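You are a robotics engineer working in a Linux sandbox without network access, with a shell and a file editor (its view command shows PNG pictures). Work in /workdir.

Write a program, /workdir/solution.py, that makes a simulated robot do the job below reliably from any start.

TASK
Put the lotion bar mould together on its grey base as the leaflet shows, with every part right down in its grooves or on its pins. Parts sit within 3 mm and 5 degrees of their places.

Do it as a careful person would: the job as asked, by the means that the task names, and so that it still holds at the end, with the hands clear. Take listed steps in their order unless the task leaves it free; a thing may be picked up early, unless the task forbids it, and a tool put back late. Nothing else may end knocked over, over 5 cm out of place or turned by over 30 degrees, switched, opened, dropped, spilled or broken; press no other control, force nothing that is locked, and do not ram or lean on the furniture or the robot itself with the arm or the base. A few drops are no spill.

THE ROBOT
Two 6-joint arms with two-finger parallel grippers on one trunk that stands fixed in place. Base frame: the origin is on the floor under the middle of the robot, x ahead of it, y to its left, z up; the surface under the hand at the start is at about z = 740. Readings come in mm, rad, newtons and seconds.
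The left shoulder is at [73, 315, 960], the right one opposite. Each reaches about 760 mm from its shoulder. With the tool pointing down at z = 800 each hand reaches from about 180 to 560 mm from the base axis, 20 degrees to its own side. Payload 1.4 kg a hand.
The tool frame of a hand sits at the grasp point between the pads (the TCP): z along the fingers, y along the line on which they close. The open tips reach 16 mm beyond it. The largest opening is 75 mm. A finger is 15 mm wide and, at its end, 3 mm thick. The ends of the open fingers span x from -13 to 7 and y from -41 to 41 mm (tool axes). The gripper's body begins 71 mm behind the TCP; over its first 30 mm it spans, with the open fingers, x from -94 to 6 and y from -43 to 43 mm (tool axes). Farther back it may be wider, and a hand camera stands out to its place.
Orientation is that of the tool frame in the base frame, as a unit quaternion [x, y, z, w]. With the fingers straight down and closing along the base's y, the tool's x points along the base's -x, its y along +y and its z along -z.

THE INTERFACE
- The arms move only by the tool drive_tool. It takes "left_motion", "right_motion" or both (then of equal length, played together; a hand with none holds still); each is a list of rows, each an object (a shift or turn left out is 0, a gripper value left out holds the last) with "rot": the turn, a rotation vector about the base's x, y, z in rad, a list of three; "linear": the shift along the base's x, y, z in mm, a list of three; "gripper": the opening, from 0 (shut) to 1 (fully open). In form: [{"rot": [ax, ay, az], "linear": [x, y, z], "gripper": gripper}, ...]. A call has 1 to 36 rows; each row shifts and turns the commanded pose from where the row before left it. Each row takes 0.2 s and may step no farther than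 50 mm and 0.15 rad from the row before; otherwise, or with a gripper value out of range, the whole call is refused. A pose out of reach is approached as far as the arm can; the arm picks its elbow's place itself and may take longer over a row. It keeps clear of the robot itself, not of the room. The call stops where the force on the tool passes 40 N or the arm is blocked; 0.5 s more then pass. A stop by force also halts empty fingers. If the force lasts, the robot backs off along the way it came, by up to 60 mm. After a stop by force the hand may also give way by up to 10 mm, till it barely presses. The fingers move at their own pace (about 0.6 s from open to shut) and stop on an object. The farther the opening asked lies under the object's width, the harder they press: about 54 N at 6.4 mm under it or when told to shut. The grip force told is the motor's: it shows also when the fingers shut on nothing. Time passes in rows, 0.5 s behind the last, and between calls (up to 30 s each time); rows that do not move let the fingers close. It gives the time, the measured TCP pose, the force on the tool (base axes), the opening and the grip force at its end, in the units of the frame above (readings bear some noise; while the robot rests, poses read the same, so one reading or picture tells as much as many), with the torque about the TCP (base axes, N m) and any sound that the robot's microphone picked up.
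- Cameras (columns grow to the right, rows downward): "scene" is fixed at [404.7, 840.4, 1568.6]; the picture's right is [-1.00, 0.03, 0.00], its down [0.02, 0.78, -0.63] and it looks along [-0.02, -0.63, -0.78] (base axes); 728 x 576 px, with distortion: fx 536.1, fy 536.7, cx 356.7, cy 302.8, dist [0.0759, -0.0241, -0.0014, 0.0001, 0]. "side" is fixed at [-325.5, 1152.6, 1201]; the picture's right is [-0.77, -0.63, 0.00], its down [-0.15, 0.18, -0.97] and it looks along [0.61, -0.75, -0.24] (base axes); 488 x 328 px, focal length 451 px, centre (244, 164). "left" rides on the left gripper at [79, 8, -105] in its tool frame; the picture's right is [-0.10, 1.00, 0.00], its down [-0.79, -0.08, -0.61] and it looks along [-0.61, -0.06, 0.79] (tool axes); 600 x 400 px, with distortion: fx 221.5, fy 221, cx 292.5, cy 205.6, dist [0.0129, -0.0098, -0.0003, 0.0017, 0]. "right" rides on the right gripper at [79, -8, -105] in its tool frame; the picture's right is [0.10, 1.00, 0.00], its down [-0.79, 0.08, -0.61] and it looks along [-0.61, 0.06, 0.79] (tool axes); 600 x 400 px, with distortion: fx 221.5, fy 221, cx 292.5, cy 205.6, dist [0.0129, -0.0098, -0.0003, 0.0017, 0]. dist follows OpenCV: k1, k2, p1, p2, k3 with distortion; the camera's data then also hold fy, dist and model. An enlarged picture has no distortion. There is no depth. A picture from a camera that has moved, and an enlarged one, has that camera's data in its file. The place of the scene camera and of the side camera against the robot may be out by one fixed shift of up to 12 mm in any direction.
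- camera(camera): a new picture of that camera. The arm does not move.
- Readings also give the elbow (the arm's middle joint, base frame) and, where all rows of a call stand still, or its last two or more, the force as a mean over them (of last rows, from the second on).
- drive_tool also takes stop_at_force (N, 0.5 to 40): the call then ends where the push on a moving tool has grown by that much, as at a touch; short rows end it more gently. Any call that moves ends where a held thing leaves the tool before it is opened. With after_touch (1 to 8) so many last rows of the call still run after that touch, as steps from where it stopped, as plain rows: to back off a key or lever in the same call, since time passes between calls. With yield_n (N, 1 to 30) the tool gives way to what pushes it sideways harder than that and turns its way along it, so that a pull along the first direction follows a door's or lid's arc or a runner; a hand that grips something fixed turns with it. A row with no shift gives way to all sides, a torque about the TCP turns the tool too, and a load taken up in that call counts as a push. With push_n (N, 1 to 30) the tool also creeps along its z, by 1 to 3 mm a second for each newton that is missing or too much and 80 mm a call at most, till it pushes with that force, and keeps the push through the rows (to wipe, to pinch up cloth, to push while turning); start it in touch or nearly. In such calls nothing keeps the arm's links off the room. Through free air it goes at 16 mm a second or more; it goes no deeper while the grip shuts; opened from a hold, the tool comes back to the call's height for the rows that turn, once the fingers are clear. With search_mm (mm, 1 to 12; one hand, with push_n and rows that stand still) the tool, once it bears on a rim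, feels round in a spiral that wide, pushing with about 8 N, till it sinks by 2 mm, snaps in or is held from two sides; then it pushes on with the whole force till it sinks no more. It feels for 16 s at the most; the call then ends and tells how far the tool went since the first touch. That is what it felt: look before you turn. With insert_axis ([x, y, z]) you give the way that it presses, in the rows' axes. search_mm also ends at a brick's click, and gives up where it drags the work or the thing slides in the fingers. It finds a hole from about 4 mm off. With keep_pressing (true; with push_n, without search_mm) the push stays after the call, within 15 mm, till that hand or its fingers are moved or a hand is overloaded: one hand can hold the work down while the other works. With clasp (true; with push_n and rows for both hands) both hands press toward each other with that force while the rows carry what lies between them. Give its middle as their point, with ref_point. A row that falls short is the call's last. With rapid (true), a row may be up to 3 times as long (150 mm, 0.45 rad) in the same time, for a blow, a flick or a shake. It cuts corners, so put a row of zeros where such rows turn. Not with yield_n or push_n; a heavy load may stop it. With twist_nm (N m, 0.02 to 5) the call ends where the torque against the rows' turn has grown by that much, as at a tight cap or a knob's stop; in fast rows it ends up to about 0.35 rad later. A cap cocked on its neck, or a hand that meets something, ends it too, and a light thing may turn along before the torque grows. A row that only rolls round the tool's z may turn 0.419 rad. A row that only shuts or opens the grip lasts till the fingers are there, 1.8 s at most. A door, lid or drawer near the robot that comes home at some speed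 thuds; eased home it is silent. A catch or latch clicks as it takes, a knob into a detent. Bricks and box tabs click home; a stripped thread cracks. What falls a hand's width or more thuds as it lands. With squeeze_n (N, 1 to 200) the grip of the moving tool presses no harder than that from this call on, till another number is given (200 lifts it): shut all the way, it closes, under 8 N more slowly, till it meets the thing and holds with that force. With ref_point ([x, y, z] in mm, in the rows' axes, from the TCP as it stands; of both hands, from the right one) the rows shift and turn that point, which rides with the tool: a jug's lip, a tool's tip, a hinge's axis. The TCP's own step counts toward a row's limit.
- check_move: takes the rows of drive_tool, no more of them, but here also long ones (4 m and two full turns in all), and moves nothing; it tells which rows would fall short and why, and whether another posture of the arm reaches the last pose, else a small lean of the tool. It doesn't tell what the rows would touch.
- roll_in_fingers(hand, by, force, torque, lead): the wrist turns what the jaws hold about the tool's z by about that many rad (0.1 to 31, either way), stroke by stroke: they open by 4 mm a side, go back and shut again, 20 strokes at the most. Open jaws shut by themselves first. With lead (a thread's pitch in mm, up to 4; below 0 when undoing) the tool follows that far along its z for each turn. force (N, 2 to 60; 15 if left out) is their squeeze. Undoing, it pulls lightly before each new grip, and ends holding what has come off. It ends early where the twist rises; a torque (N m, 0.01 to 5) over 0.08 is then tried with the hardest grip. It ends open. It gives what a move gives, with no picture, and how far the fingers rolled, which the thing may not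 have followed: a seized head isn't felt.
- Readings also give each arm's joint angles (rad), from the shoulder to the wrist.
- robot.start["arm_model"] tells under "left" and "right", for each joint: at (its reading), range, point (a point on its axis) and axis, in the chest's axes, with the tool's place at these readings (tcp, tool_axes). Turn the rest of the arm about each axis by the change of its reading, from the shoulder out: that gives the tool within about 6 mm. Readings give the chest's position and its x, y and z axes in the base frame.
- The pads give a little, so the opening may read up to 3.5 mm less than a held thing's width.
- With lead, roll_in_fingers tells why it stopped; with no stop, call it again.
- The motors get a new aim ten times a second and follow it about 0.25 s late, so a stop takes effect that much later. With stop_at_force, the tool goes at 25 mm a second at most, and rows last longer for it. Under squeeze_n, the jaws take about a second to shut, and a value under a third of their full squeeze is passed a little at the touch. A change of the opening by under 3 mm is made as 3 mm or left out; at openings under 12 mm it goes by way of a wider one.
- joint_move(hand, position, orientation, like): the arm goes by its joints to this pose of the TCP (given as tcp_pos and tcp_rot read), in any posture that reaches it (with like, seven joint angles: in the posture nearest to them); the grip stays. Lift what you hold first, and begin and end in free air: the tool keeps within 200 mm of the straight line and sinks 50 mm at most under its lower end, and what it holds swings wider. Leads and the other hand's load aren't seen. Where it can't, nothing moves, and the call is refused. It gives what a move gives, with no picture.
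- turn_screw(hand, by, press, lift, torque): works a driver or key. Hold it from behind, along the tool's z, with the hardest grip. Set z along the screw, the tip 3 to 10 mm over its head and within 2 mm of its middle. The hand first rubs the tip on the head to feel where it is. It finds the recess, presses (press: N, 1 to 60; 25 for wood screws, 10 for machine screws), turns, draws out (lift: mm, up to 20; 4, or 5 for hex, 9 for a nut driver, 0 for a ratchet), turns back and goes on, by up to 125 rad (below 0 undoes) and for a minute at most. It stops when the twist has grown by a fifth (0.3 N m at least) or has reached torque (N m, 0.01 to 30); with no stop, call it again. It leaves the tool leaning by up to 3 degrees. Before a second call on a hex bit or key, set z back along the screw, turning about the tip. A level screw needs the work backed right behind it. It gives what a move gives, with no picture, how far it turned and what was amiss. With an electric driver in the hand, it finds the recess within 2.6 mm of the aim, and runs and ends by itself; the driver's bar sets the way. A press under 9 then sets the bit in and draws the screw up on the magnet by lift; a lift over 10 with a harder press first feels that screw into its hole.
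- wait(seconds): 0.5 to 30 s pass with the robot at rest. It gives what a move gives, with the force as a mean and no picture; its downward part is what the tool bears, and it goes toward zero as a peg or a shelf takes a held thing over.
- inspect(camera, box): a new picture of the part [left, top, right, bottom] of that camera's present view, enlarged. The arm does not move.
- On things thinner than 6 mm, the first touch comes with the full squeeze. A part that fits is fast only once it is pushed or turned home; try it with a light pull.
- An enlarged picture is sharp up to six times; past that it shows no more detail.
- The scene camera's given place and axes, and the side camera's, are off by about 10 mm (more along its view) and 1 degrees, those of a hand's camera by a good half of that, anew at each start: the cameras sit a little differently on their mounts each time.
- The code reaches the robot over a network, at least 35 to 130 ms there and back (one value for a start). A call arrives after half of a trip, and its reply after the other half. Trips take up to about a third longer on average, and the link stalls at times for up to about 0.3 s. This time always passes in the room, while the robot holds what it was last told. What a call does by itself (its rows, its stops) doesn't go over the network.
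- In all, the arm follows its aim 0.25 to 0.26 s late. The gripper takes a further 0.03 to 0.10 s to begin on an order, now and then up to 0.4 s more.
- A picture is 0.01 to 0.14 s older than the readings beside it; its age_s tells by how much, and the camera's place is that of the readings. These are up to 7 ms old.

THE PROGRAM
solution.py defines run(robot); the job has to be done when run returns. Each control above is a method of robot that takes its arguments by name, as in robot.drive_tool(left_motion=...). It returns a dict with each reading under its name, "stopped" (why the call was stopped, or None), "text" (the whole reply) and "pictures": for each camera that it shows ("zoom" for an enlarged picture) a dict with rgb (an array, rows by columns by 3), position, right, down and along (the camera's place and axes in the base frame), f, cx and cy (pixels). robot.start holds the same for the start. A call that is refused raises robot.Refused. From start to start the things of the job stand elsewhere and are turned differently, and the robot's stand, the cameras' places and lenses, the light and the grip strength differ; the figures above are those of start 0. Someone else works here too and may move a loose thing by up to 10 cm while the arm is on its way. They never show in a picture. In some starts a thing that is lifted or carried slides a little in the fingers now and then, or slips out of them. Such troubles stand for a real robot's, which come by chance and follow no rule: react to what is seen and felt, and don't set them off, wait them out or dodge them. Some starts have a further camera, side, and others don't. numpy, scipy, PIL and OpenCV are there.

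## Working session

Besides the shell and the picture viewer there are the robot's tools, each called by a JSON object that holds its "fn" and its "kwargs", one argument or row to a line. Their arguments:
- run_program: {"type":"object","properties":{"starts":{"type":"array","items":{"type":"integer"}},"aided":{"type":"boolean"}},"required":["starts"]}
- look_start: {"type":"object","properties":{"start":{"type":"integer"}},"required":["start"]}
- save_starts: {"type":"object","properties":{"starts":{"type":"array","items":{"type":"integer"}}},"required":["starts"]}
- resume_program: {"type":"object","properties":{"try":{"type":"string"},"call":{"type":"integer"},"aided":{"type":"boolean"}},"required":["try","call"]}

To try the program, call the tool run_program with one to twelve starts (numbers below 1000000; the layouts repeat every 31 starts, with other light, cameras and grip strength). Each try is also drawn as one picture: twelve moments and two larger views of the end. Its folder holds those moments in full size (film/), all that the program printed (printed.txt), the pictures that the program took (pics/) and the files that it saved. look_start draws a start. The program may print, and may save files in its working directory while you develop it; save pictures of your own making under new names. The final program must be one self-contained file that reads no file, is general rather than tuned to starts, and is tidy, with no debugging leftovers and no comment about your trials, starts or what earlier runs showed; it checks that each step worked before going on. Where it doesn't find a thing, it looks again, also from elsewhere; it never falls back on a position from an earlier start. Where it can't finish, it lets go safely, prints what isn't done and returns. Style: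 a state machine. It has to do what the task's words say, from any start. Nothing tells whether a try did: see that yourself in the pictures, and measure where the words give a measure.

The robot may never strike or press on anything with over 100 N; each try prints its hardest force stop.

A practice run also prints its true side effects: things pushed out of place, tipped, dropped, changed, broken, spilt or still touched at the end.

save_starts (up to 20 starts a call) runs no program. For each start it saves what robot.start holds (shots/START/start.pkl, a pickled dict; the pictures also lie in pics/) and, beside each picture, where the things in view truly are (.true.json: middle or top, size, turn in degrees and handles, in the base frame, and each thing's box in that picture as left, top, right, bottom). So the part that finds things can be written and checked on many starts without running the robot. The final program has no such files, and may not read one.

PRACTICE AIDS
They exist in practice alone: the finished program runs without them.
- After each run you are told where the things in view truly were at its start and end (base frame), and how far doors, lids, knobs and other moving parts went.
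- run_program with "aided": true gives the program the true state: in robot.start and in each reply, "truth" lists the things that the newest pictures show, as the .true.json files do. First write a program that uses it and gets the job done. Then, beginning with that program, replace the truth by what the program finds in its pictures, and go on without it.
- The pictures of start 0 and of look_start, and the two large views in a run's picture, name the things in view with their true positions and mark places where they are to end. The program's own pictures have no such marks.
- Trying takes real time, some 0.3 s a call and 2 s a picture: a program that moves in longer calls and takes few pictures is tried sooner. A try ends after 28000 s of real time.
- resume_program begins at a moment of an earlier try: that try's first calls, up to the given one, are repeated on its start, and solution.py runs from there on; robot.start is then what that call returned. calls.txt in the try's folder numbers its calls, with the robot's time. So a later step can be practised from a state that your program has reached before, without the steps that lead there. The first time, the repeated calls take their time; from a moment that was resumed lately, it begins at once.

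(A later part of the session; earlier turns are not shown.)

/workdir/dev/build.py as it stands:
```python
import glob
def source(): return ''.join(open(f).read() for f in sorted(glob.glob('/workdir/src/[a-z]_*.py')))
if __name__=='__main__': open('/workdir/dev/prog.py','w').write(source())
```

```bash
cd /workdir; cat src/h_*.py src/i_*.py; cat dev/harness.py
```

```text
# ------------------------------------------------------------------ moving about and looking

CRUISE_HEIGHT = 100.0


def gap_between(first, second, points):
    return np.linalg.norm(apply(first, points) - apply(second, points), axis=-1).max()


def corners_of(body):
    return apply(body.pose(), body.shape.corners)


class Mover:
    """Takes the hands from place to place, over the kit and out of each other's way."""

    def __init__(self, scene, arms):
        self.scene, self.arms = scene, arms
        self.out = set()

    def floor(self):
        return self.scene.board.pose()[2, 3] + CRUISE_HEIGHT

    def travel(self, goals, opening=None):
        """Bring each arm named to its goal, or straight over it; any other one retires."""
        for arm in self.out - set(goals):
            self.retire(arm)
        self.out |= set(goals)
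        if goals:
            drive({arm: arm.rows_along(arm.high_path(goal, self.floor()), opening) for arm, goal in goals.items()})

    def retire(self, arm):
        aside = tool_at_tip(shift(270, 470 * arm.side, self.floor() + 90), 0)
        drive({arm: arm.rows_along(arm.high_path(aside, self.floor()))})
        self.out.discard(arm)

    def servo(self, arm, target, tolerance, focus, tries=3):
        """Move and look until the tool is at a target that is worked out anew after each look."""
        for _ in range(tries):
            arm.glide(target())
            self.scene.look(arm.camera, focus())
            if gap_between(arm.pose(), target(), [(-20, 0, FINGERTIP), (20, 0, FINGERTIP)]) < tolerance:
                return

    def park(self):
        """Swing both arms out to the sides, where they hide nothing from the fixed camera."""
        goals = {arm: tool_at_tip(shift(110, 555 * arm.side, self.floor() + 110) @ turned(z=40 * arm.side), 0)
                 for arm in self.arms}
        self.travel({arm: goal for arm, goal in goals.items() if gap_between(arm.pose(), goal, np.zeros(3)) > 30})
        self.out.clear()

    def viewpoint(self, arm, spot, aside=0):
        """A pose from which a hand's camera sees a spot of the board beyond the fingertips, or None."""
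        spot = apply(self.scene.board.pose(), (*spot, 0))
        away = spot - arm.kinematics.points[0]
        heading = turned(z=np.arctan2(away[1], away[0]) / DEG + aside)
        for back, height, lean in ((50, 140, 10), (90, 140, 20), (130, 140, 28), (180, 150, 36)):
            tool = tool_at_tip(shift(*spot) @ heading @ shift(-back, 0, height), lean)
            if strain(arm, [tool]) < 20 and self.scene.clearance(apply(tool, gripper_points(arm, FULL_OPENING))) > 14:
                return tool
        return None


# ------------------------------------------------------------------ taking and leaving a part

def take(mover, transfer):
    """Grasp the part and draw it straight up."""
    scene, arm, part = mover.scene, transfer.arm, transfer.part
    shape = part.shape
    part.rebase(part.parent, transfer.relabel)

    def above(height):
        return lambda: shift(z=height) @ part.pose() @ transfer.grasp

    def focus():
        return corners_of(part)

    mover.travel({arm: above(0)()}, transfer.opening)
    for height, tolerance in ((None, None), (shape.high[2] - GRIP_HEIGHT[shape] + 9, 2.6), (0, 2.0)):
        if height is None:
            part.loosen(0.7, 0.7)
            scene.look(arm.camera, focus())
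        else:
            mover.servo(arm, above(height), tolerance, focus)
        if part.refuted():
            part.lost = True
            raise Trouble(f"a {shape.name} is not where it was")
    arm.grip(0)
    if abs(arm.width + 1 - thickness(shape)) > 2.8:
        raise Trouble(f"the fingers did not close on the {shape.name}")
    part.rebase(arm)
    part.loosen((0.5, 1.5, 0.5), (2, 1, 2))
    arm.held = part
    twist = turn_of(inverse(part.local) @ inverse(transfer.grasp))
    scene.belief.observe(part.against(arm)[[1, 3, 5]], (tip_of(inverse(part.local))[1], twist[0], twist[2]),
                         (0.3 + 0.01 * GRIP_HEIGHT[shape], 0.6 * DEG, 0.6 * DEG))
    scene.look(arm.camera, focus())
    arm.glide(shift(z=16) @ arm.pose(), pace=4, free=False)


def leave(mover, arm):
    """Let the arm relax, open the fingers a little and draw them up."""
    scene, part = mover.scene, arm.held
    arm.glide(arm.pose(), free=False)
    scene.jostle()
    scene.look(arm.camera, corners_of(part))
    part.rebase(scene.base)
    arm.held = None
    arm.grip(max(thickness(part.shape) + 8, 13))
    part.loosen(0.5, 1.0)
    scene.jostle()
    scene.look(arm.camera, corners_of(part))
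    arm.glide(shift(z=part.shape.high[2] - GRIP_HEIGHT[part.shape] + 12) @ arm.pose())
    part.loosen(0.5, 1.0)
    scene.look(arm.camera, corners_of(part))


# ------------------------------------------------------------------ fitting a part

class Fitter:
    """Brings the held part to a goal in the base's frame, looking after every move."""

    TRIES = 10

    def __init__(self, mover, arm, goal):
        self.mover, self.scene, self.arm, self.goal = mover, mover.scene, arm, goal
        self.part = arm.held

    def place(self):
        """Where the part is, in the frame of its goal."""
        return inverse(self.scene.base.pose() @ self.goal) @ self.part.pose()

    def tool_for(self, place):
        return self.scene.base.pose() @ self.goal @ place @ inverse(self.part.local)

    def look(self):
        """Look at the part in the fingers, and follow it if it has slid there."""
        scene, part = self.scene, self.part
        part.loosen((0.06, 0.03, 0.06), (0.05, 0.1, 0.05))
        scene.look(self.arm.camera, corners_of(part))
        held, place, match = scene.belief.save(), part.local, part.match
        part.loosen((4, 0.2, 4), (0.4, 5, 0.4))
        if not (scene.fit() and part.match > match + 0.08 and gap_between(place, part.local, part.shape.corners) > 1.5):
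            scene.belief.restore(held)
            part.match = match
        if part.refuted():
            raise Trouble(f"the {part.shape.name} is no longer in the fingers as it was")

    def move(self, *places, pace=2.5, free=False):
        self.arm.glide(*map(self.tool_for, places), pace=pace, free=free)
        if not free:
            self.scene.jostle()
        self.look()

    def arrive(self):
        self.mover.travel({self.arm: self.tool_for(np.eye(4))})
        self.look()

    def hover(self, place, tolerance=1.0):
        """Come to rest at a pose in free air; place is a function that gives it."""
        for _ in range(4):
            self.move(place(), pace=6, free=True)
            if gap_between(self.place(), place(), self.part.shape.corners) < tolerance:
                return

    def set_down(self):
        self.arrive()
        self.hover(lambda: shift(z=8), 2.5)
        self.move(shift(z=-2))

    def height(self, end):
        """How high an end (-1 or 1) of the part's underside is over its goal."""
        return apply(self.place(), (end * self.part.shape.high[0], 0, 0))[2]

    def push_home(self):
        """Press down; where the part hangs, ease it up and swirl it round under a light push."""
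        hung = 0
        for _ in range(self.TRIES + 4):
            before = self.place()[2, 3]
            if hung:
                angles = 2.4 * hung + np.arange(9) * np.pi / 3
                radii = min(2.5 + hung, 6) * np.array([0.5, 1, 1, 1, 1, 1, 1, 0.7, 0])
                heights = before + np.array([2, -1, -2, -2.5, -3, -3.5, -4, -4.5, -5])
                self.move(*map(shift, radii * np.cos(angles), radii * np.sin(angles), heights), pace=4)
            else:
                self.move(shift(z=-3), pace=3.5)
            if max(self.height(-1), self.height(1)) < min(1.8 + 0.8 * hung, 4.0):
                return
            hung = 0 if hung and self.place()[2, 3] < before - 2 else hung + 1
        raise Trouble(f"the {self.part.shape.name} does not go right down")

    def fit_post(self):
        """Dip one corner into the socket, slide it to the socket's corner, and stand the post up."""
        depth, corner = BASE_TOP - SOCKET_FLOOR, POST_HALF

        def tilted(aside, height, tilt=4.0):
            return shift(-corner + aside, -corner + aside, depth + height) @ turned(tilt, -tilt) @ shift(corner, corner)

        self.arrive()
        self.move(tilted(1.0, 14), pace=10, free=True)
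        for _ in range(self.TRIES):
            self.hover(lambda: tilted(1.0, 4), 1.8)
            self.move(tilted(1.0, -3), tilted(-2.5, -4), tilted(-1.5, -7, 1.0), pace=1.5)
            if self.place()[2, 3] < depth - 2.5:
                return self.push_home()
            self.move(shift(z=5) @ self.place())
        raise Trouble("the post does not find its socket")

    def fit_between(self, supports):
        """Enter the end nearer to the camera into its support, then the other end, and push home."""
        shape = self.part.shape
        entry = {WALL: WALL_HEIGHT, BAR: PIN_TOP - POST_TOP}.get(shape, WALL_HEIGHT)
        back_off, first_pitch = (0.0, 3.0) if shape is BAR else (1.5, 5.0)

        def mouth(end):
            nominal = apply(self.goal, (end * SOCKET_AT, 0, entry))
            support = min(supports, key=lambda body: np.linalg.norm(body.seat[:2, 3] - nominal[:2]))
            return apply(inverse(self.goal) @ support.local @ inverse(support.seat), nominal)

        def entering(along, near, far):
            """The part with its ends so high over their mouths, and shifted along from the near one."""
            start, span = mouth(-1), mouth(1) - mouth(-1)
            return (shift(start[0] + along, start[1], entry + near) @ turned(z=np.arctan2(span[1], span[0]) / DEG)
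                    @ turned(y=(near - far) / (2 * SOCKET_AT) / DEG) @ shift(SOCKET_AT))

        rise = 2 * SOCKET_AT * first_pitch * DEG
        self.arrive()
        for _ in range(self.TRIES):
            self.hover(lambda: entering(back_off, 3.5, 3.5 + rise), 2.2)
            self.move(entering(back_off, -6, rise - 6))
            if self.height(-1) < entry - 2.5:
                break
            self.move(shift(z=4) @ self.place())
        else:
            raise Trouble(f"the near end of the {shape.name} does not go in")
        for _ in range(self.TRIES):
            self.move(entering(-0.7 * back_off, -7, 3.5))
            self.move(entering(-0.7 * back_off, -7, -6))
            if self.height(1) < entry - 2.5:
                return self.push_home()
        raise Trouble(f"the far end of the {shape.name} does not go in")


# ------------------------------------------------------------------ sliding the base

def slide_base(mover, contacts, way_in, goal):
    """Set both shut hands against the base and slide it along the board's x to a goal.

    contacts holds each tool's pose in the base's frame; way_in is the last shift towards it.
    """
    scene, arms, base = mover.scene, mover.arms, mover.scene.base
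    sense = np.sign(goal[0, 3] - base.local[0, 3])

    def move(place, rows):
        drive({arm: arm.rows_along([arm.solve(blend(arm.pose(), place @ contacts[arm], share)) for share in eased(rows)])
               for arm in arms})

    def look():
        for arm in arms:
            scene.look(arm.camera)

    def hands():
        return sum(tip_of(arm.pose()) for arm in arms) / 2

    mover.travel({arm: base.pose() @ shift(*-way_in) @ contacts[arm] for arm in arms}, 0)
    look()
    for height, rows in ((12, 8), (0, 4)):
        move(base.pose() @ shift(*-way_in + (0, 0, height)), rows)
        look()
    unloaded = [arm.shortfall.copy() for arm in arms]
    move(base.pose(), 5)
    look()
    for arm in arms:
        touching = tip_of(inverse(base.pose()) @ arm.pose()) - tip_of(contacts[arm])
        contacts[arm] = shift(5 * sense, touching[1], touching[2]) @ contacts[arm]
    for _ in range(10):
        left = (goal[0, 3] - base.local[0, 3]) * sense
        if left < 6:
            break
        before = hands()
        move(scene.board.pose() @ blend(base.local, goal, min(1.0, 30 / left)), 7)
        base.local = scene.on_board(shift(*(hands() - before)[:2]) @ base.pose())
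        base.loosen((4, 3, 0.2), (0.2, 0.3, 1.5))
        look()
    for arm, shortfall in zip(arms, unloaded):
        arm.shortfall, contacts[arm] = shortfall, inverse(base.pose()) @ arm.pose()
    move(base.pose() @ shift(*-way_in - (3 * sense, 0, 0)), 5)
    base.loosen((2, 2, 0.2), (0.2, 0.3, 1))
    look()


def draw_base(mover, goal):
    """Hook a fingertip into each near socket and draw the base towards the robot."""
    contacts = {arm: tool_at_tip(shift(-SOCKET_AT, arm.side * SOCKET_AT, BASE_TOP - 9) @ turned(z=-90 * arm.side), 25)
                for arm in mover.arms}
    slide_base(mover, contacts, np.array([0, 0, -16.0]), goal)


def return_base(mover):
    """Push the base back to its place by its near side."""
    contacts = {arm: shift(-BASE_HALF - 3, arm.side * 85, 8) @ turned(y=-25) @ tool_at_tip(turned(z=-90 * arm.side), 18)
                for arm in mover.arms}
    slide_base(mover, contacts, np.array([12.0, 0, 0]), np.eye(4))


# ------------------------------------------------------------------ the job

class Assembly:
    """The state machine. Each state is a method that returns the name of the next one."""

    SETBACKS_PER_PART = 6
    SURVEY_SPOTS = ((0, 220), (0, 420), (0, -280), (-60, 0))

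    def __init__(self, robot):
        belief = Belief()
        self.arms = [Arm(belief, robot, name) for name in ("left", "right")]
        self.overseer = Camera(belief, robot, "scene")
        self.scene = Scene(belief, self.arms)
        self.mover, self.planner = Mover(self.scene, self.arms), Planner(self.scene, self.arms)
        self.plan, self.setbacks = None, 0
        self.kit_found = self.hands_know_kit = False
        self.state = "calibrate"

    def step(self):
        try:
            self.state = getattr(self, self.state)()
        except Trouble as trouble:
            print(f"Trouble in state {self.state}: {trouble}")
            self.setbacks += 1
            self.state = "recover" if self.setbacks <= self.SETBACKS_PER_PART else "give_up"

    def seated(self, shape):
        return [part for part in self.scene.parts if part.shape is shape and part.seat is not None]

    def lost(self):
        return [part for part in self.scene.parts if part.lost]

    def open_seats(self):
        """The shape and the free seats of the first step that is not complete."""
        for shape, seats in STEPS:
            free = [seat for seat in seats
                    if not any(np.allclose(seat[:3, 3], part.seat[:3, 3], atol=1) for part in self.seated(shape))]
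            if free:
                return shape, free
        return None, []

    def workplace(self):
        """Where on the board both hands reach all of the base."""
        return shift(-np.clip(self.scene.board.pose()[0, 3] - 390, 0, 125))

    def search_pictures(self):
        for part in self.lost():
            self.scene.find(part, [turned(z=a) for a in range(0, 180, 5)])

    def calibrate(self):
        for arm in self.arms:
            self.scene.calibrate(arm)
        return "find_kit"

    def find_kit(self):
        """Look for the base with the fixed camera, and failing that with the hands' cameras."""
        scene = self.scene
        self.mover.park()
        for camera in [self.overseer] + [arm.camera for arm in self.arms]:
            if camera.parent:
                self.mover.travel({camera.parent: self.mover.viewpoint(camera.parent, (0, 0))})
            scene.photograph(camera)
            if scene.locate_base(280, 32):
                self.kit_found = True
                return "survey"
        raise Trouble("the kit is not in sight")

    def survey(self):
        """Check on all loose parts with the fixed camera, and search for those that are not in place."""
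        scene = self.scene
        self.mover.park()
        for spot in self.SURVEY_SPOTS:
            area = apply(scene.board.pose() @ shift(*spot), list(itertools.product((-170, 170), (-130, 130), (0, 50))))
            scene.look(self.overseer, area)
            for part in scene.parts:
                if part.seat is None and abs(part.local[1, 3] - spot[1]) < 130 and part.shown > 30:
                    part.lost |= part.match < (0.75 if part.shape is WALL else 0.25)
            self.search_pictures()
        return "choose" if self.hands_know_kit else "meet"

    def meet(self):
        """Show the base to both hand cameras, which tells the errors of the arms."""
        scene = self.scene
        self.mover.travel({arm: self.mover.viewpoint(arm, (0, 80 * arm.side)) for arm in self.arms})
        for arm in self.arms:
            scene.photograph(arm.camera)
            if not scene.locate_base(80, 8):
                raise Trouble(f"the {arm.name} hand's camera does not see the base")
        self.hands_know_kit = True
        return "choose"

    def search(self):
        """Look for lost parts from nearby, starting where one was last known."""
        scene = self.scene
        last = self.lost()[0].local[:2, 3]
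        spots = sorted(grid((-110, 60), range(-400, 501, 150)), key=lambda spot: np.linalg.norm(spot - last))
        for spot, aside in itertools.product([last] + spots, (-40, 40)):
            arms = sorted(self.arms, key=lambda arm: -arm.side * apply(scene.board.pose(), (*spot, 0))[1])
            tool = self.mover.viewpoint(arms[0], spot, aside)
            if tool is not None:
                self.mover.travel({arms[0]: tool}, FULL_OPENING)
                scene.look(arms[0].camera)
                self.search_pictures()
            if not self.lost():
                return "choose"
        raise Trouble(f"a {self.lost()[0].shape.name} is missing")

    def choose(self):
        shape, seats = self.open_seats()
        if self.lost():
            return "search"
        if shape is None:
            return "push_back"
        if self.scene.base.local[0, 3] > self.workplace()[0, 3] + 20:
            return "draw"
        if self.plan and not self.plan.final:
            seats = [self.plan.seat]
        self.plan = self.planner.choose([part for part in self.scene.parts if part.shape is shape and part.seat is None], seats)
        return "pick"

    def draw(self):
        before = self.scene.base.local[0, 3]
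        draw_base(self.mover, self.workplace())
        if self.scene.base.local[0, 3] > before - 10:
            raise Trouble("the base does not come along")
        return "choose"

    def pick(self):
        take(self.mover, self.plan.transfer)
        return "fit"

    def fit(self):
        transfer = self.plan.transfer
        shape = transfer.part.shape
        fitter = Fitter(self.mover, transfer.arm, transfer.goal)
        if not self.plan.final:
            fitter.set_down()
        elif shape is POST:
            fitter.fit_post()
        else:
            fitter.fit_between(self.seated(POST if shape in (WALL, BAR) else WALL))
        return "release"

    def release(self):
        transfer = self.plan.transfer
        leave(self.mover, transfer.arm)
        if self.plan.final:
            transfer.part.seat = transfer.goal
            self.setbacks = 0
        return "choose"

    def push_back(self):
        return_base(self.mover)
        return "finish"

    def recover(self):
        scene = self.scene
        for arm in self.arms:
            if arm.held:
                return None
        self.plan = None
        return "survey" if self.kit_found else "find_kit"

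    def give_up(self):
        return None

    def finish(self):
        self.mover.park()
        return None


def run(robot):
    assembly = Assembly(robot)
    while assembly.state:
        assembly.step()
"""dev only: runs prog with logging, checkpoints and overlays. config in /workdir/dev/cfg.json"""
from dbg import *
import json, sys, io, traceback, os
import prog
from prog import DEG
SHAPES={n:getattr(prog,n) for n in 'BASE POST WALL TEAL PINK BAR BOARD'.split()}
class Proxy:
    def __init__(s,r,n): s.r=r; s.start=r.start; s.n=n; s.last=r.start; s.truth=r.start.get('truth'); s.spent={}; s.pics=[]
    def __getattr__(s,name):
        f=getattr(s.r,name)
        def g(**k):
            t=time.time(); t0=s.last.get('t',0); r=f(**k); s.n+=1; s.spent[name]=s.spent.get(name,0)+time.time()-t
            if 'left_tcp_pos' in r: s.last=r
            if r.get('truth'): s.truth=r['truth']
            if name=='inspect': s.pics=(s.pics+[r['pictures']['zoom']])[-2:]
            if r.get('stopped'): log('STOPPED',r['stopped'])
            return r
        return g
class P(pickle.Pickler):
    def persistent_id(s,o):
        if isinstance(o,Proxy): return 'robot'
        if isinstance(o,(prog.View,prog.Fit)): return 'none'
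        for n,v in SHAPES.items():
            if o is v: return n
class U(pickle.Unpickler):
    def persistent_load(s,i): return RB if i=='robot' else None if i=='none' else SHAPES[i]
def load(path): return U(open(path,'rb')).load()
RB=None; LOG=None; CFG={}; BEFORE=[None]
def log(*a):
    if LOG: print('[%d]'%RB.n,*a,file=LOG,flush=True)
def vec(T): return '(%s | %s)'%(' '.join('%.1f'%v for v in T[:3,3]),' '.join('%.1f'%v for v in prog.turn_of(T)/DEG))
def wrap(cls,name,after):
    f=getattr(cls,name)
    def g(*a,**k):
        try: r=f(*a,**k)
        except prog.Trouble as e: after(e,*a,**k); raise
        after(r,*a,**k); return r
    setattr(cls,name,g)
def save_look(S,tag=''):
    ims=overlay(S.latest,1.0); W=np.concatenate([i[:576,:728] if S.camera.parent is None else i[:390,:590] for i in ims],1)
    Image.fromarray(W).save('look/%04d.jpg'%RB.n,quality=88)
    if CFG.get('raw') or S.camera.parent is None:
        pics=[dict(p,rgb=cv2.imencode('.png',np.ascontiguousarray(p['rgb']))[1]) for p in RB.pics[-len(S.views):]]
        if not os.path.exists('look/%04d.pkl'%RB.n): P(open('look/%04d.pkl'%RB.n,'wb')).dump(dict(pics=pics,scene=S,arm=S.camera.parent,before=BEFORE[0],reply={k:v for k,v in RB.last.items() if k not in('pictures','text')}))
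def on_look(r,S,cam,*a,**k):
    arm=cam.parent
    log('  look',cam.name[0],'FAIL' if isinstance(r,Exception) else '',grades(S),*(['tip',prog.tip_of(prog.inverse(S.base.pose())@arm.pose()).round(1),'w%.1f'%arm.width] if arm else []),*([vec(S.base.local),RB.last[arm.name+'_ft_force']] if arm and arm.opening==0 and not arm.held else [])); save_look(S)
def on_find(r,S,part,*a,**k): log('  find',part.shape.name,r,vec(part.local),'%.2f/%d'%(part.match,part.shown)); save_look(S)
def on_locate(r,S,*a,**k): log('  locate',S.camera.name,r,grades(S) if S.latest else ''); S.latest and save_look(S)
def on_move(r,F,*places,**k): log('  move to',vec(places[-1]),'got',vec(F.place()),'hand',vec(prog.inverse(F.part.local)@prog.turned(y=180)),'m%.2f/%d'%(F.part.match,F.part.shown),'Fz',RB.last[F.arm.name+'_ft_force'][2])
def run(robot):
    global RB,LOG
    cfg=json.load(open('/workdir/dev/cfg.json')); os.makedirs('look',exist_ok=True); os.makedirs('ck',exist_ok=True); LOG=open('log.txt','w')
    CFG.update(cfg); wrap(prog.Scene,'photograph',lambda r,S,*a,**k:BEFORE.__setitem__(0,S.belief.save())); wrap(prog.Scene,'look',on_look); wrap(prog.Scene,'find',on_find); wrap(prog.Fitter,'move',on_move); wrap(prog.Scene,'locate_base',on_locate); prog.print=lambda *a:(log('PRINT',*a),print(*a))
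    if robot.start.get('t',0)>0:
        RB=Proxy(robot,int(os.path.basename(cfg['resume']).split('_')[0])); A=load(cfg['resume'])
        if cfg.get('state'): A.state=cfg['state']
    else: RB=Proxy(robot,0); A=prog.Assembly(RB)
    t0=time.time(); k=0
    if cfg.get('hook'): exec(open(cfg['hook']).read(),{'A':A,'RB':RB,'log':log,'vec':vec,'H':sys.modules[__name__],**vars(prog)})
    try:
        while A.state:
            P(open('ck/%04d_%s.pkl'%(RB.n,A.state),'wb')).dump(A)
            done=sum(p.seat is not None for p in A.scene.parts)
            if A.state==cfg.get('stop') and done>=cfg.get('stop_at',0) and k: break
            x=''
            if A.state=='pick':
                T=A.plan.transfer; x='%s %s at %s goal %s final %s cost %.0f grasp %s open %.0f'%(T.arm.name,T.part.shape.name,vec(A.scene.on_board(T.part.pose())),vec(T.goal),A.plan.final,A.plan.cost,vec(T.grasp@prog.turned(y=180)),T.opening)
            log('STATE',A.state,'t=%.0f real=%.0f'%(RB.last['t'],time.time()-t0),x); A.step(); k+=1
    except Exception as e:
        log(traceback.format_exc()); print('EXC',repr(e))
    log('seated',' '.join(p.shape.name[0]+'%.1f'%(prog.inverse(p.seat)@p.local)[2,3] for p in A.scene.parts if p.seat is not None))
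    print('calls',RB.n,'state',A.state,'seated',sum(p.seat is not None for p in A.scene.parts),'real %.0f'%(time.time()-t0),{k:round(v) for k,v in RB.spent.items()})
```

```bash
cd /workdir; echo '{}' > dev/cfg.json; python3 dev/build.py; cd dev; (timeout 560 python3 t_plan.py $(seq 0 15) > /tmp/p0.txt 2>&1 &) ; timeout 560 python3 t_plan.py $(seq 16 30) > /tmp/p1.txt 2>&1; sleep 5; cat /tmp/p0.txt /tmp/p1.txt
```

```text
0 452 80 | L-2/-24=2 L-2/-12=0 L-2/-12=0 L-2/-12=0 | L-14/-18=0 L-14/-12=0 L-14/-12=0 L58/-29=15 | R-14/-24=2 R-14/-18=0 | R-3/-29=5 R-3/-18=0 | R-32/-29=14 R-14/-12=0 t5
1 502 -20 | *L-2/-12=22 R-2/-12=0 L-2/-18=0 L-2/-18=0 L-2/-18=0 | L-14/-29=4 L-14/-29=4 L-14/-12=0 L-14/-12=0 | R-14/-12=0 R-14/-12=0 | R-3/-12=0 R-3/-12=0 | R-14/-24=2 R-14/-12=0 t4
2 552 -20 | *L-2/-12=22 R-2/-18=0 L-2/-24=1 L-2/-24=1 L-2/-24=2 | L-58/-29=14 L40/-29=7 L-14/-18=0 L-14/-18=0 | R-14/-18=0 R-14/-18=0 | R-3/-18=0 R-3/-18=0 | R-32/-29=9 R-14/-18=0 t8
3 552 80 | L-2/-29=6 L-2/-18=0 L-2/-29=3 L-2/-29=4 | L-14/-29=4 L-14/-18=0 L14/-12=0 L14/-29=6 | R-40/-29=6 R-14/-24=1 | R-3/-29=12 R-3/-24=2 | *R-14/-18=40 L14/-24=5 R-14/-18=0 t10
4 502 80 | L-2/-24=2 L-2/-12=0 L-2/-18=0 L-2/-18=1 | L-14/-18=0 L-14/-12=0 L-14/-12=0 L-14/-12=0 | R-14/-24=2 R-14/-18=0 | R-3/-29=5 R-3/-18=0 | R-32/-29=14 R-14/-12=0 t3
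5 552 -70 | *L-2/-12=22 R-2/-18=0 L-2/-29=3 L-2/-29=3 L-2/-24=1 | R14/-29=5 *L-14/-18=23 R-14/-12=0 L-14/-24=1 L14/-29=3 | R-14/-18=0 R-14/-18=0 | R-3/-18=0 R-3/-18=0 | R-14/-29=5 R-14/-24=1 t10
6 502 30 | L-2/-29=8 L-2/-12=0 L-2/-18=0 L-2/-18=0 | L-14/-24=1 L-14/-18=0 L14/-18=0 L14/-24=2 | R-14/-18=0 R-14/-12=0 | R-3/-18=0 R-3/-12=0 | R-14/-29=5 R-14/-12=0 t3
7 452 130 | L-2/-18=0 L-2/-12=0 L-2/-12=0 L-2/-18=0 | L-14/-12=0 L-14/-12=0 L-14/-12=0 L-14/-12=0 | L-14/-18=1 R-14/-24=2 | L-3/-29=5 R-3/-29=4 | *R-14/-18=41 L14/-12n=9 R-14/-18=0 t3
8 552 -20 | *L-2/-12=22 R-2/-18=0 L-2/-24=1 L-2/-24=1 L-2/-24=2 | L-58/-29=13 L-40/-29=7 L-14/-24=1 L-58/-29=21 | R-14/-18=0 R-14/-18=0 | R-3/-18=0 R-3/-18=0 | R-32/-29=9 R-14/-18=0 t9
9 552 -20 | *L-2/-12=22 R-2/-18=0 L-2/-24=1 L-2/-24=1 L-2/-24=2 | L-58/-29=13 L-40/-29=7 L-14/-18=0 L-14/-24=1 | R-14/-18=0 R-14/-18=0 | R-3/-18=0 R-3/-18=0 | R-32/-29=9 R-14/-18=0 t8
10 502 30 | L-2/-29=9 L-2/-12=0 L-2/-18=0 L-2/-18=0 | L-14/-24=1 L-14/-18=0 L-14/-12=0 L-14/-12=0 | R-14/-18=0 R-14/-12=0 | R-3/-18=0 R-3/-12=0 | R-14/-29=5 R-14/-12=0 t3
11 502 30 | L-2/-29=9 L-2/-12=0 L-2/-18=0 L-2/-18=0 | L-14/-24=1 L-14/-18=0 L-14/-12=0 L-14/-12=0 | R-14/-18=0 R-14/-12=0 | R-3/-18=0 R-3/-12=0 | R-14/-29=5 R-14/-12=0 t3
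12 452 130 | L-2/-18=0 L-2/-12=0 L-2/-12=0 L-2/-18=0 | L-14/-12=0 L-14/-12=0 L-14/-12=0 L-14/-12=0 | L-14/-18=1 R-14/-24=2 | L-3/-29=5 R-3/-29=4 | *R-14/-18=41 L14/-12n=9 R-14/-18=0 t3
13 502 -170 | *L-2/-18=26 R-2/-12=0 *L-2/-18=26 R-2/-12=0 L-2/-29=24 L-2/-18=0 | R-14/-12=0 R-14/-18=0 R40/-29=7 no plan t11
14 452 130 | L-2/-18=0 L-2/-12=0 L-2/-12=0 L-2/-18=0 | L-14/-12=0 L-14/-12=0 L-14/-12=0 L14/-29=5 | L-14/-18=1 R-14/-24=2 | L-3/-29=5 R-3/-29=4 | *R-14/-18=41 L14/-12n=9 R-14/-18=0 t5
15 452 130 | L-2/-18=0 L-2/-12=0 L-2/-12=0 L-2/-18=0 | L-14/-12=0 L-14/-12=0 L-14/-12=0 L-14/-12=0 | L-14/-18=1 R-14/-24=2 | L-3/-29=5 R-3/-29=4 | *R-14/-18=41 L14/-12n=9 R-14/-18=0 t4
16 502 30 | L-2/-29=8 L-2/-12=0 L-2/-18=0 L-2/-18=0 | L-14/-24=1 L-14/-18=0 L-14/-12=0 L-14/-12=0 | R-14/-18=0 R-14/-12=0 | R-3/-18=0 R-3/-12=0 | R-14/-29=5 R-14/-12=0 t3
17 502 30 | L-2/-29=8 L-2/-12=0 L-2/-18=0 L-2/-18=0 | L-14/-24=1 L-14/-18=0 L-14/-12=0 L-14/-12=0 | R-14/-18=0 R-14/-12=0 | R-3/-18=0 R-3/-12=0 | R-14/-29=5 R-14/-12=0 t3
18 552 -20 | *L-2/-12=22 R-2/-18=0 L-2/-24=1 L-2/-24=1 L-2/-24=2 | L-58/-29=13 L-40/-29=7 L-14/-24=1 L-14/-24=1 | R-14/-18=0 R-14/-18=0 | R-3/-18=0 R-3/-18=0 | R-32/-29=9 R-14/-18=0 t8
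19 552 -70 | *L-2/-12=22 R-2/-18=0 L-2/-29=3 L-2/-29=3 L-2/-24=1 | *L-14/-18=27 R-14/-29=4 *L-14/-18=22 R-14/-12=0 L-14/-24=1 L-14/-24=3 | R-14/-18=0 R-14/-18=0 | R-3/-18=0 R-3/-18=0 | R-14/-29=5 R-14/-24=1 t11
20 502 130 | L-2/-18=0 L-2/-18=0 L-2/-18=1 L-2/-24=2 | L-14/-12=0 L14/-12=0 L-14/-12=0 L-14/-12=0 | L-14/-29=4 R-14/-24=2 | L-3/-29=28 R-3/-29=4 | *R-14/-18=41 L14/-12n=9 R-14/-18=0 t6
21 502 30 | L-2/-29=8 L-2/-12=0 L-2/-18=0 L-2/-18=0 | L-14/-24=1 L-14/-18=0 L-14/-12=0 L-14/-12=0 | R-14/-18=0 R-14/-12=0 | R-3/-18=0 R-3/-12=0 | R-14/-29=5 R-14/-12=0 t3
22 552 -20 | *L-2/-12=22 R-2/-18=0 L-2/-24=1 L-2/-24=1 L-2/-24=2 | L-58/-29=14 L40/-29=7 L-14/-18=0 L40/-29=6 | R-14/-18=0 R-14/-18=0 | R-3/-18=0 R-3/-18=0 | R-32/-29=9 R-14/-18=0 t9
23 552 -20 | *L-2/-12=22 R-2/-18=0 L-2/-24=1 L-2/-24=1 L-2/-24=2 | L-58/-29=14 L40/-29=7 L-14/-18=0 L-14/-24=1 | R-14/-18=0 R-14/-18=0 | R-3/-18=0 R-3/-18=0 | R-32/-29=9 R-14/-18=0 t8
24 452 130 | L-2/-18=0 L-2/-12=0 L-2/-12=0 L-2/-18=0 | L-14/-12=0 L-14/-12=0 L-14/-12=0 no plan t3
25 552 80 | L-2/-29=6 L-2/-18=0 L-2/-29=3 L-2/-29=4 | L-14/-29=4 L14/-18=0 L-14/-18=0 L-14/-18=1 | R-40/-29=6 R-14/-24=1 | R-3/-29=12 R-3/-24=2 | *R-14/-18=40 L14/-24=5 R-14/-18=0 t8
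26 552 -70 | *L-2/-12=22 R-2/-18=0 L-2/-29=3 L-2/-29=3 L-2/-24=1 | *L-14/-18=27 R-14/-29=4 *L14/-18=22 R14/-12=0 L-14/-24=1 L-14/-24=3 | R-14/-18=0 R-14/-18=0 | R-3/-18=0 R-3/-18=0 | R-14/-29=5 R-14/-24=1 t11
27 502 -70 | *L-2/-12=22 R-2/-12=0 L-2/-24=2 L-2/-24=1 L-2/-12=0 | R14/-24=1 L-58/-29=9 L-14/-12=0 L-14/-12=0 | R-14/-12=0 R-14/-12=0 | R-3/-12=0 R-3/-12=0 | R-14/-18=0 R-14/-12=0 t6
28 552 -20 | *L-2/-12=22 R-2/-18=0 L-2/-24=1 L-2/-24=1 L-2/-24=2 | L-58/-29=13 L40/-29=7 L-14/-18=0 L-14/-24=1 | R-14/-18=0 R-14/-18=0 | R-3/-18=0 R-3/-18=0 | R-32/-29=9 R-14/-18=0 t8
29 502 -70 | *L-2/-12=22 R-2/-12=0 L-2/-24=2 L-2/-24=1 L-2/-18=0 | R-58/-29=11 L-58/-29=9 L-14/-12=0 L-14/-12=0 | R-14/-12=0 R-14/-12=0 | R-3/-12=0 R-3/-12=0 | R-14/-18=0 R-14/-12=0 t7
30 502 80 | L-2/-24=2 L-2/-12=0 L-2/-18=0 L-2/-18=1 | L-14/-18=0 L-14/-12=0 L-14/-12=0 L14/-18=0 | R-14/-24=2 R-14/-18=0 | R-3/-29=5 R-3/-18=0 | R-32/-29=14 R-14/-12=0 t4
```

```bash
cd /workdir; ls runs shots | head -80; cat dev/dbg.py dev/t_survey.py dev/brief.py dev/ed.py
```

```text
runs:
002_start1
004_start1
005_start1
006_start7
007_start10
007_start15
007_start4
008_start10
008_start4
009_start4
010_start0
010_start1
010_start10
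010_start4
011_start4
012_start4
013_start4
014_start4
015_start4
016_start4
017_start4
018_start4
019_start4
020_start2
020_start3
020_start5
020_start6
021_start14
021_start17
021_start2
021_start23
021_start3
021_start5
021_start6
021_start9
022_start6

shots:
0
1
10
11
12
13
14
15
16
17
18
19
2
20
21
22
23
24
25
26
27
28
29
3
30
4
5
6
7
8
9
import os; os.environ.setdefault('OMP_NUM_THREADS','1'); os.environ.setdefault('OPENBLAS_NUM_THREADS','1')
import numpy as np, cv2, pickle, time
cv2.setNumThreads(1)
from PIL import Image
np.set_printoptions(precision=2,suppress=True,linewidth=220)
def und(p):
    if 'dist' not in p: return p
    p=dict(p); K=np.array([[p['f'],0,p['cx']-.5],[0,p['fy'],p['cy']-.5],[0,0,1]]); K2=K.copy(); K2[1,1]=p['f']
    p['rgb']=cv2.undistort(np.ascontiguousarray(p['rgb']),K,np.array(p['dist'],float),None,K2); return p
def overlay(fit,k=1.5):
    import prog
    out=[]
    for s in fit.samples:
        im=cv2.resize(s.view.image.astype(np.uint8)[:396 if s.view.size[0]<700 else 576],None,fx=k,fy=k,interpolation=cv2.INTER_CUBIC)
        c=s.contrast(8); o,h=prog.nearest_peaks(c[:,5:12]); ok=(abs(o)<1.2)&(h>np.minimum(1.5+2.5*np.median(c,1),11))
        for u,n,g,w in zip((s.pixels+.5)*k-.5,s.normals,ok,s.weights):
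            t=n[::-1]*(1,-1)*1.2; cv2.line(im,tuple(((u-t)*8).round().astype(int)),tuple(((u+t)*8).round().astype(int)),(0,0,255) if w<1 else (0,190,0) if g else (255,0,0),1,cv2.LINE_8,3)
        out.append(im)
    return out
def sheet(ims,cols,name='/workdir/pics/m0.png'):
    h=max(i.shape[0] for i in ims); w=max(i.shape[1] for i in ims); W=np.zeros((h*(-(-len(ims)//cols)),w*cols,3),np.uint8)
    for k,i in enumerate(ims): W[k//cols*h:k//cols*h+i.shape[0],k%cols*w:k%cols*w+i.shape[1]]=i
    Image.fromarray(W).save(name)
def grades(S): return ' '.join('%s%.2f/%d'%(b.shape.name[0]+b.shape.name[-1],b.match,b.shown) for b in S.latest.bodies if b.shown>=10)
"""offline survey on saved start pictures"""
from dbg import *
import prog, json, sys
from prog import *
class R:
    def __init__(s,n): s.start=pickle.load(open(f'/workdir/shots/{n}/start.pkl','rb')); s.u={c:und(p) for c,p in s.start['pictures'].items()}
    def inspect(s,camera,box):
        p=dict(s.u[camera]); h,w=p['rgb'].shape[:2]; k=w/(box[2]-box[0])
        M=np.array([[k,0,-k*box[0]+.5*k-.5],[0,k,-k*box[1]+.5*k-.5]]); p['rgb']=cv2.warpAffine(p['rgb'],M,(w,h),flags=cv2.INTER_CUBIC,borderMode=cv2.BORDER_REPLICATE)
        p['f']*=k; p['cx']=(p['cx']-box[0])*k; p['cy']=(p['cy']-box[1])*k; return {'pictures':{'zoom':p}}
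Mover.park=lambda s:None
for n in ([int(a) for a in sys.argv[1:]] or range(31)):
    r=R(n); A=Assembly(r); S=A.scene; t=time.time(); seen={}
    for c in ['scene','left','right','side']:
        for th in json.load(open(f'/workdir/shots/{n}/pics/000_{c}.true.json'))['things']: seen[(th['name'],tuple(th.get('centre',th.get('top',[]))))]=th
    td=[k[1] for k in seen if k[0]=='teal divider']; bx,by=td[0][0],max(t[1] for t in td)+147
    W=np.array([np.array(k[1])-(bx,by,749) for k in seen if k[0]=='mould wall'])
    try: A.step(); A.step(); e=''
    except Trouble as x: e=x
    err=[np.linalg.norm(W-apply(p.local,WALL.middle),axis=1) for p in S.parts if p.shape is WALL and not p.lost]
    print(n,(S.board.pose()[:3,3]-(bx,by,749)).round(0),'walls',[(int(d.argmin()),round(d.min())) for d in err],'lost',[p.shape.name for p in A.lost()],e,'t%.0f'%(time.time()-t),flush=True)
"""brief.py RUN [from] [to] [-l]: log without looks"""
import sys,glob,re
a=[x for x in sys.argv[1:] if x!='-l']
for d in sorted(glob.glob('/workdir/runs/'+a[0]+'*')):
    print('==',d); lo=int(a[1]) if len(a)>1 else 0; hi=int(a[2]) if len(a)>2 else 1e9; n=0
    for l in open(d+'/log.txt'):
        m=re.match(r'\[(\d+)\]',l); n=int(m.group(1)) if m else n
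        if not lo<=n<=hi or (' look ' in l and 'FAIL' not in l and '-l' not in sys.argv) or re.match(r'\s+[~^]+$',l) or re.search('STATE (choose|release|fit) ',l): continue
        print(l.rstrip()[:190].replace('   ',' ').replace('-0.0 ','0 ').replace('0.0 ','0 ') if 0 else re.sub(r'(?<![\d.])-?0\.0\b','0',l.rstrip()).replace('   ',' ')[:190])
def sub(f,a,b,n=1):
    f='/workdir/'+f; s=open(f).read(); assert s.count(a)>=1,(f,a); open(f,'w').write(s.replace(a,b) if n==0 else s.replace(a,b,n))
def between(f,a,b,new):
    """replace from the start of a up to (not including) b"""
    f='/workdir/'+f; s=open(f).read(); i=s.index(a); j=s.index(b,i) if b else len(s); open(f,'w').write(s[:i]+new+s[j:])
```

```bash
cd /workdir; ls runs/021_start3 runs/021_start3/film runs/021_start5/film; for r in 021_start3 021_start5 022_start6; do tail -n 12 runs/$r/log.txt | cut -c1-260; done; python3 - <<'E'
from PIL import Image
import glob
ims=[]
for r in ['021_start3','021_start5','022_start6']:
    fs=sorted(glob.glob(f'/workdir/runs/{r}/film/*')); print(fs[-3:], Image.open(fs[-1]).size)
E
```

```text
runs/021_start3:
calls.txt
ck
film
film.png
log.txt
look
pics
printed.txt
solution.py

runs/021_start3/film:
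00_0s.png
01_25s.png
02_47s.png
03_68s.png
04_103s.png
05_130s.png
06_164s.png
07_196s.png
08_253s.png
09_299s.png
10_371s.png
11_414s.png

runs/021_start5/film:
00_0s.png
01_28s.png
02_63s.png
03_91s.png
04_121s.png
05_176s.png
06_228s.png
07_317s.png
08_391s.png
09_488s.png
10_669s.png
11_724s.png
[393]   look l  bd0.18/22 ct0.76/235 ct0.72/10 wl0.76/127 wl0.94/195 wl0.95/151 wl0.86/313 pr0.83/10 tr0.97/41 pr0.94/37 lr0.99/11 lr0.97/10 tip [-83.1  13.8  74.6] w23.5
[393] STATE choose t=391 real=593 
[393] STATE pick t=391 real=593 right teal divider at (-0.1 -147.3 0.1 | -0.1 0.0 -0.0) goal (27.0 0.0 20.0 | -0.0 -0.0 90.0) final True cost 7 grasp (-46.2 0.0 39.9 | 0.0 -29.0 0.0) open 18
[397]   look r  be0.81/242 bd0.62/590 ct0.80/101 wl0.83/233 wl0.97/304 wl0.61/24 tr0.95/174 pr0.79/233 tr0.93/263 pr0.81/152 lr0.94/87 lr0.77/104 tip [  83.  -141.    97.7] w18.0
[400]   look r  be0.77/306 bd0.72/421 ct0.78/112 wl0.95/163 wl0.92/370 tr0.97/160 pr0.82/246 tr0.88/219 pr0.83/59 lr0.82/35 lr0.98/86 tip [  82.4 -143.9   50.9] w18.0
[403]   look r  be0.76/319 bd0.67/397 ct0.79/113 wl0.87/119 wl0.69/251 tr0.83/149 pr0.80/211 tr0.83/158 pr0.81/19 lr0.98/53 tip [  83.3 -145.5   24.6] w18.0
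[406]   look r  be0.75/321 bd0.67/360 ct0.76/113 wl0.94/113 wl0.70/256 tr0.94/64 pr0.83/253 tr0.90/180 pr0.70/18 lr0.98/52 tip [  83.  -145.2   23.8] w3.1
[407] STATE fit t=411 real=612 
[408] STOPPED stopped in row 9 (right hand): the held thing left the tool; the commanded pose is now the measured one
[408] PRINT Trouble in state fit: the move was stopped: stopped in row 9 (right hand): the held thing left the tool; the commanded pose is now the measured one
[408] STATE recover t=414 real=616 
[408] seated c0.0 c-0.0 c-0.0 c0.0 w0.1 w0.0 w0.1 w0.1
[704] STATE choose t=704 real=1002 
[704] STATE pick t=704 real=1002 right lock bar at (-0.4 -391.2 8.1 | -0.5 0.0 0.1) goal (-87.0 0.0 62.0 | 0.0 0.0 90.0) final True cost 4 grasp (-18.9 0.0 18.8 | 0.0 -24.0 0.0) open 32
[707]   look r  bd0.68/953 lr0.96/201 tip [ 105.9 -384.    99.5] w31.8
[710]   look r  bd0.69/856 lr0.93/361 tip [ 107.8 -389.9   29.8] w31.8
[713]   look r  bd0.69/852 lr0.93/287 tip [ 106.8 -391.6   28.2] w31.8
[716]   look r  bd0.64/788 lr0.89/254 tip [ 107.1 -392.3   11.5] w31.8
[719]   look r  bd0.65/813 lr0.82/190 tip [ 107.4 -392.6   11.3] w16.8
[720] STATE fit t=720 real=1017 
[721] STOPPED stopped in row 16 (right hand): the held thing left the tool; the commanded pose is now the measured one
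[721] PRINT Trouble in state fit: the move was stopped: stopped in row 16 (right hand): the held thing left the tool; the commanded pose is now the measured one
[721] STATE recover t=724 real=1020 
[721] seated c0.0 c-0.0 c-0.0 c-0.0 w0.0 w0.0 w0.0 w0.1 t0.0 p0.1 t0.0 p0.1 l0.5
[630]   look r  be0.28/187 bd0.90/178 ct0.92/63 wl0.92/46 wl0.97/287 wl0.54/117 wl0.86/95 tr0.81/161 pr0.53/26 tr0.59/139 pr0.98/155 lr0.87/197 tip [ 88.2 -13.2  84.1] w25.8
[630] STATE choose t=594 real=777 
[630] STATE pick t=594 real=777 right lock bar at (0.1 -391.3 8.0 | -0.6 0.1 0.1) goal (-87.0 0.0 62.0 | 0.0 0.0 90.0) final True cost 1 grasp (-15.6 0.0 19.5 | 0.0 -12.0 0.0) open 32
[633]   look r  be0.73/59 bd0.81/845 ct0.82/10 lr0.94/262 tip [  93.1 -386.4  102. ] w32.0
[636]   look r  bd0.78/819 lr0.95/227 tip [  90.6 -389.7   27.8] w32.0
[639]   look r  bd0.76/773 lr0.77/192 tip [  91.1 -389.8   13.6] w32.0
[642]   look r  bd0.72/784 lr0.96/147 tip [  90.6 -389.7   12.7] w16.7
[643] STATE fit t=608 real=789 
[644] STOPPED stopped in row 15 (right hand): the held thing left the tool; the commanded pose is now the measured one
[644] PRINT Trouble in state fit: the move was stopped: stopped in row 15 (right hand): the held thing left the tool; the commanded pose is now the measured one
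[644] STATE recover t=612 real=792 
[644] seated c-0.0 c-0.0 c0.0 c-0.0 w0.0 w0.0 w0.0 w0.1 t0.0 p0.2 t0.0 p0.2 l0.7
['/workdir/runs/021_start3/film/09_299s.png', '/workdir/runs/021_start3/film/10_371s.png', '/workdir/runs/021_start3/film/11_414s.png'] (640, 400)
['/workdir/runs/021_start5/film/09_488s.png', '/workdir/runs/021_start5/film/10_669s.png', '/workdir/runs/021_start5/film/11_724s.png'] (640, 400)
['/workdir/runs/022_start6/film/09_414s.png', '/workdir/runs/022_start6/film/10_519s.png', '/workdir/runs/022_start6/film/11_612s.png'] (640, 400)
```

View /workdir/runs/021_start3/film.png

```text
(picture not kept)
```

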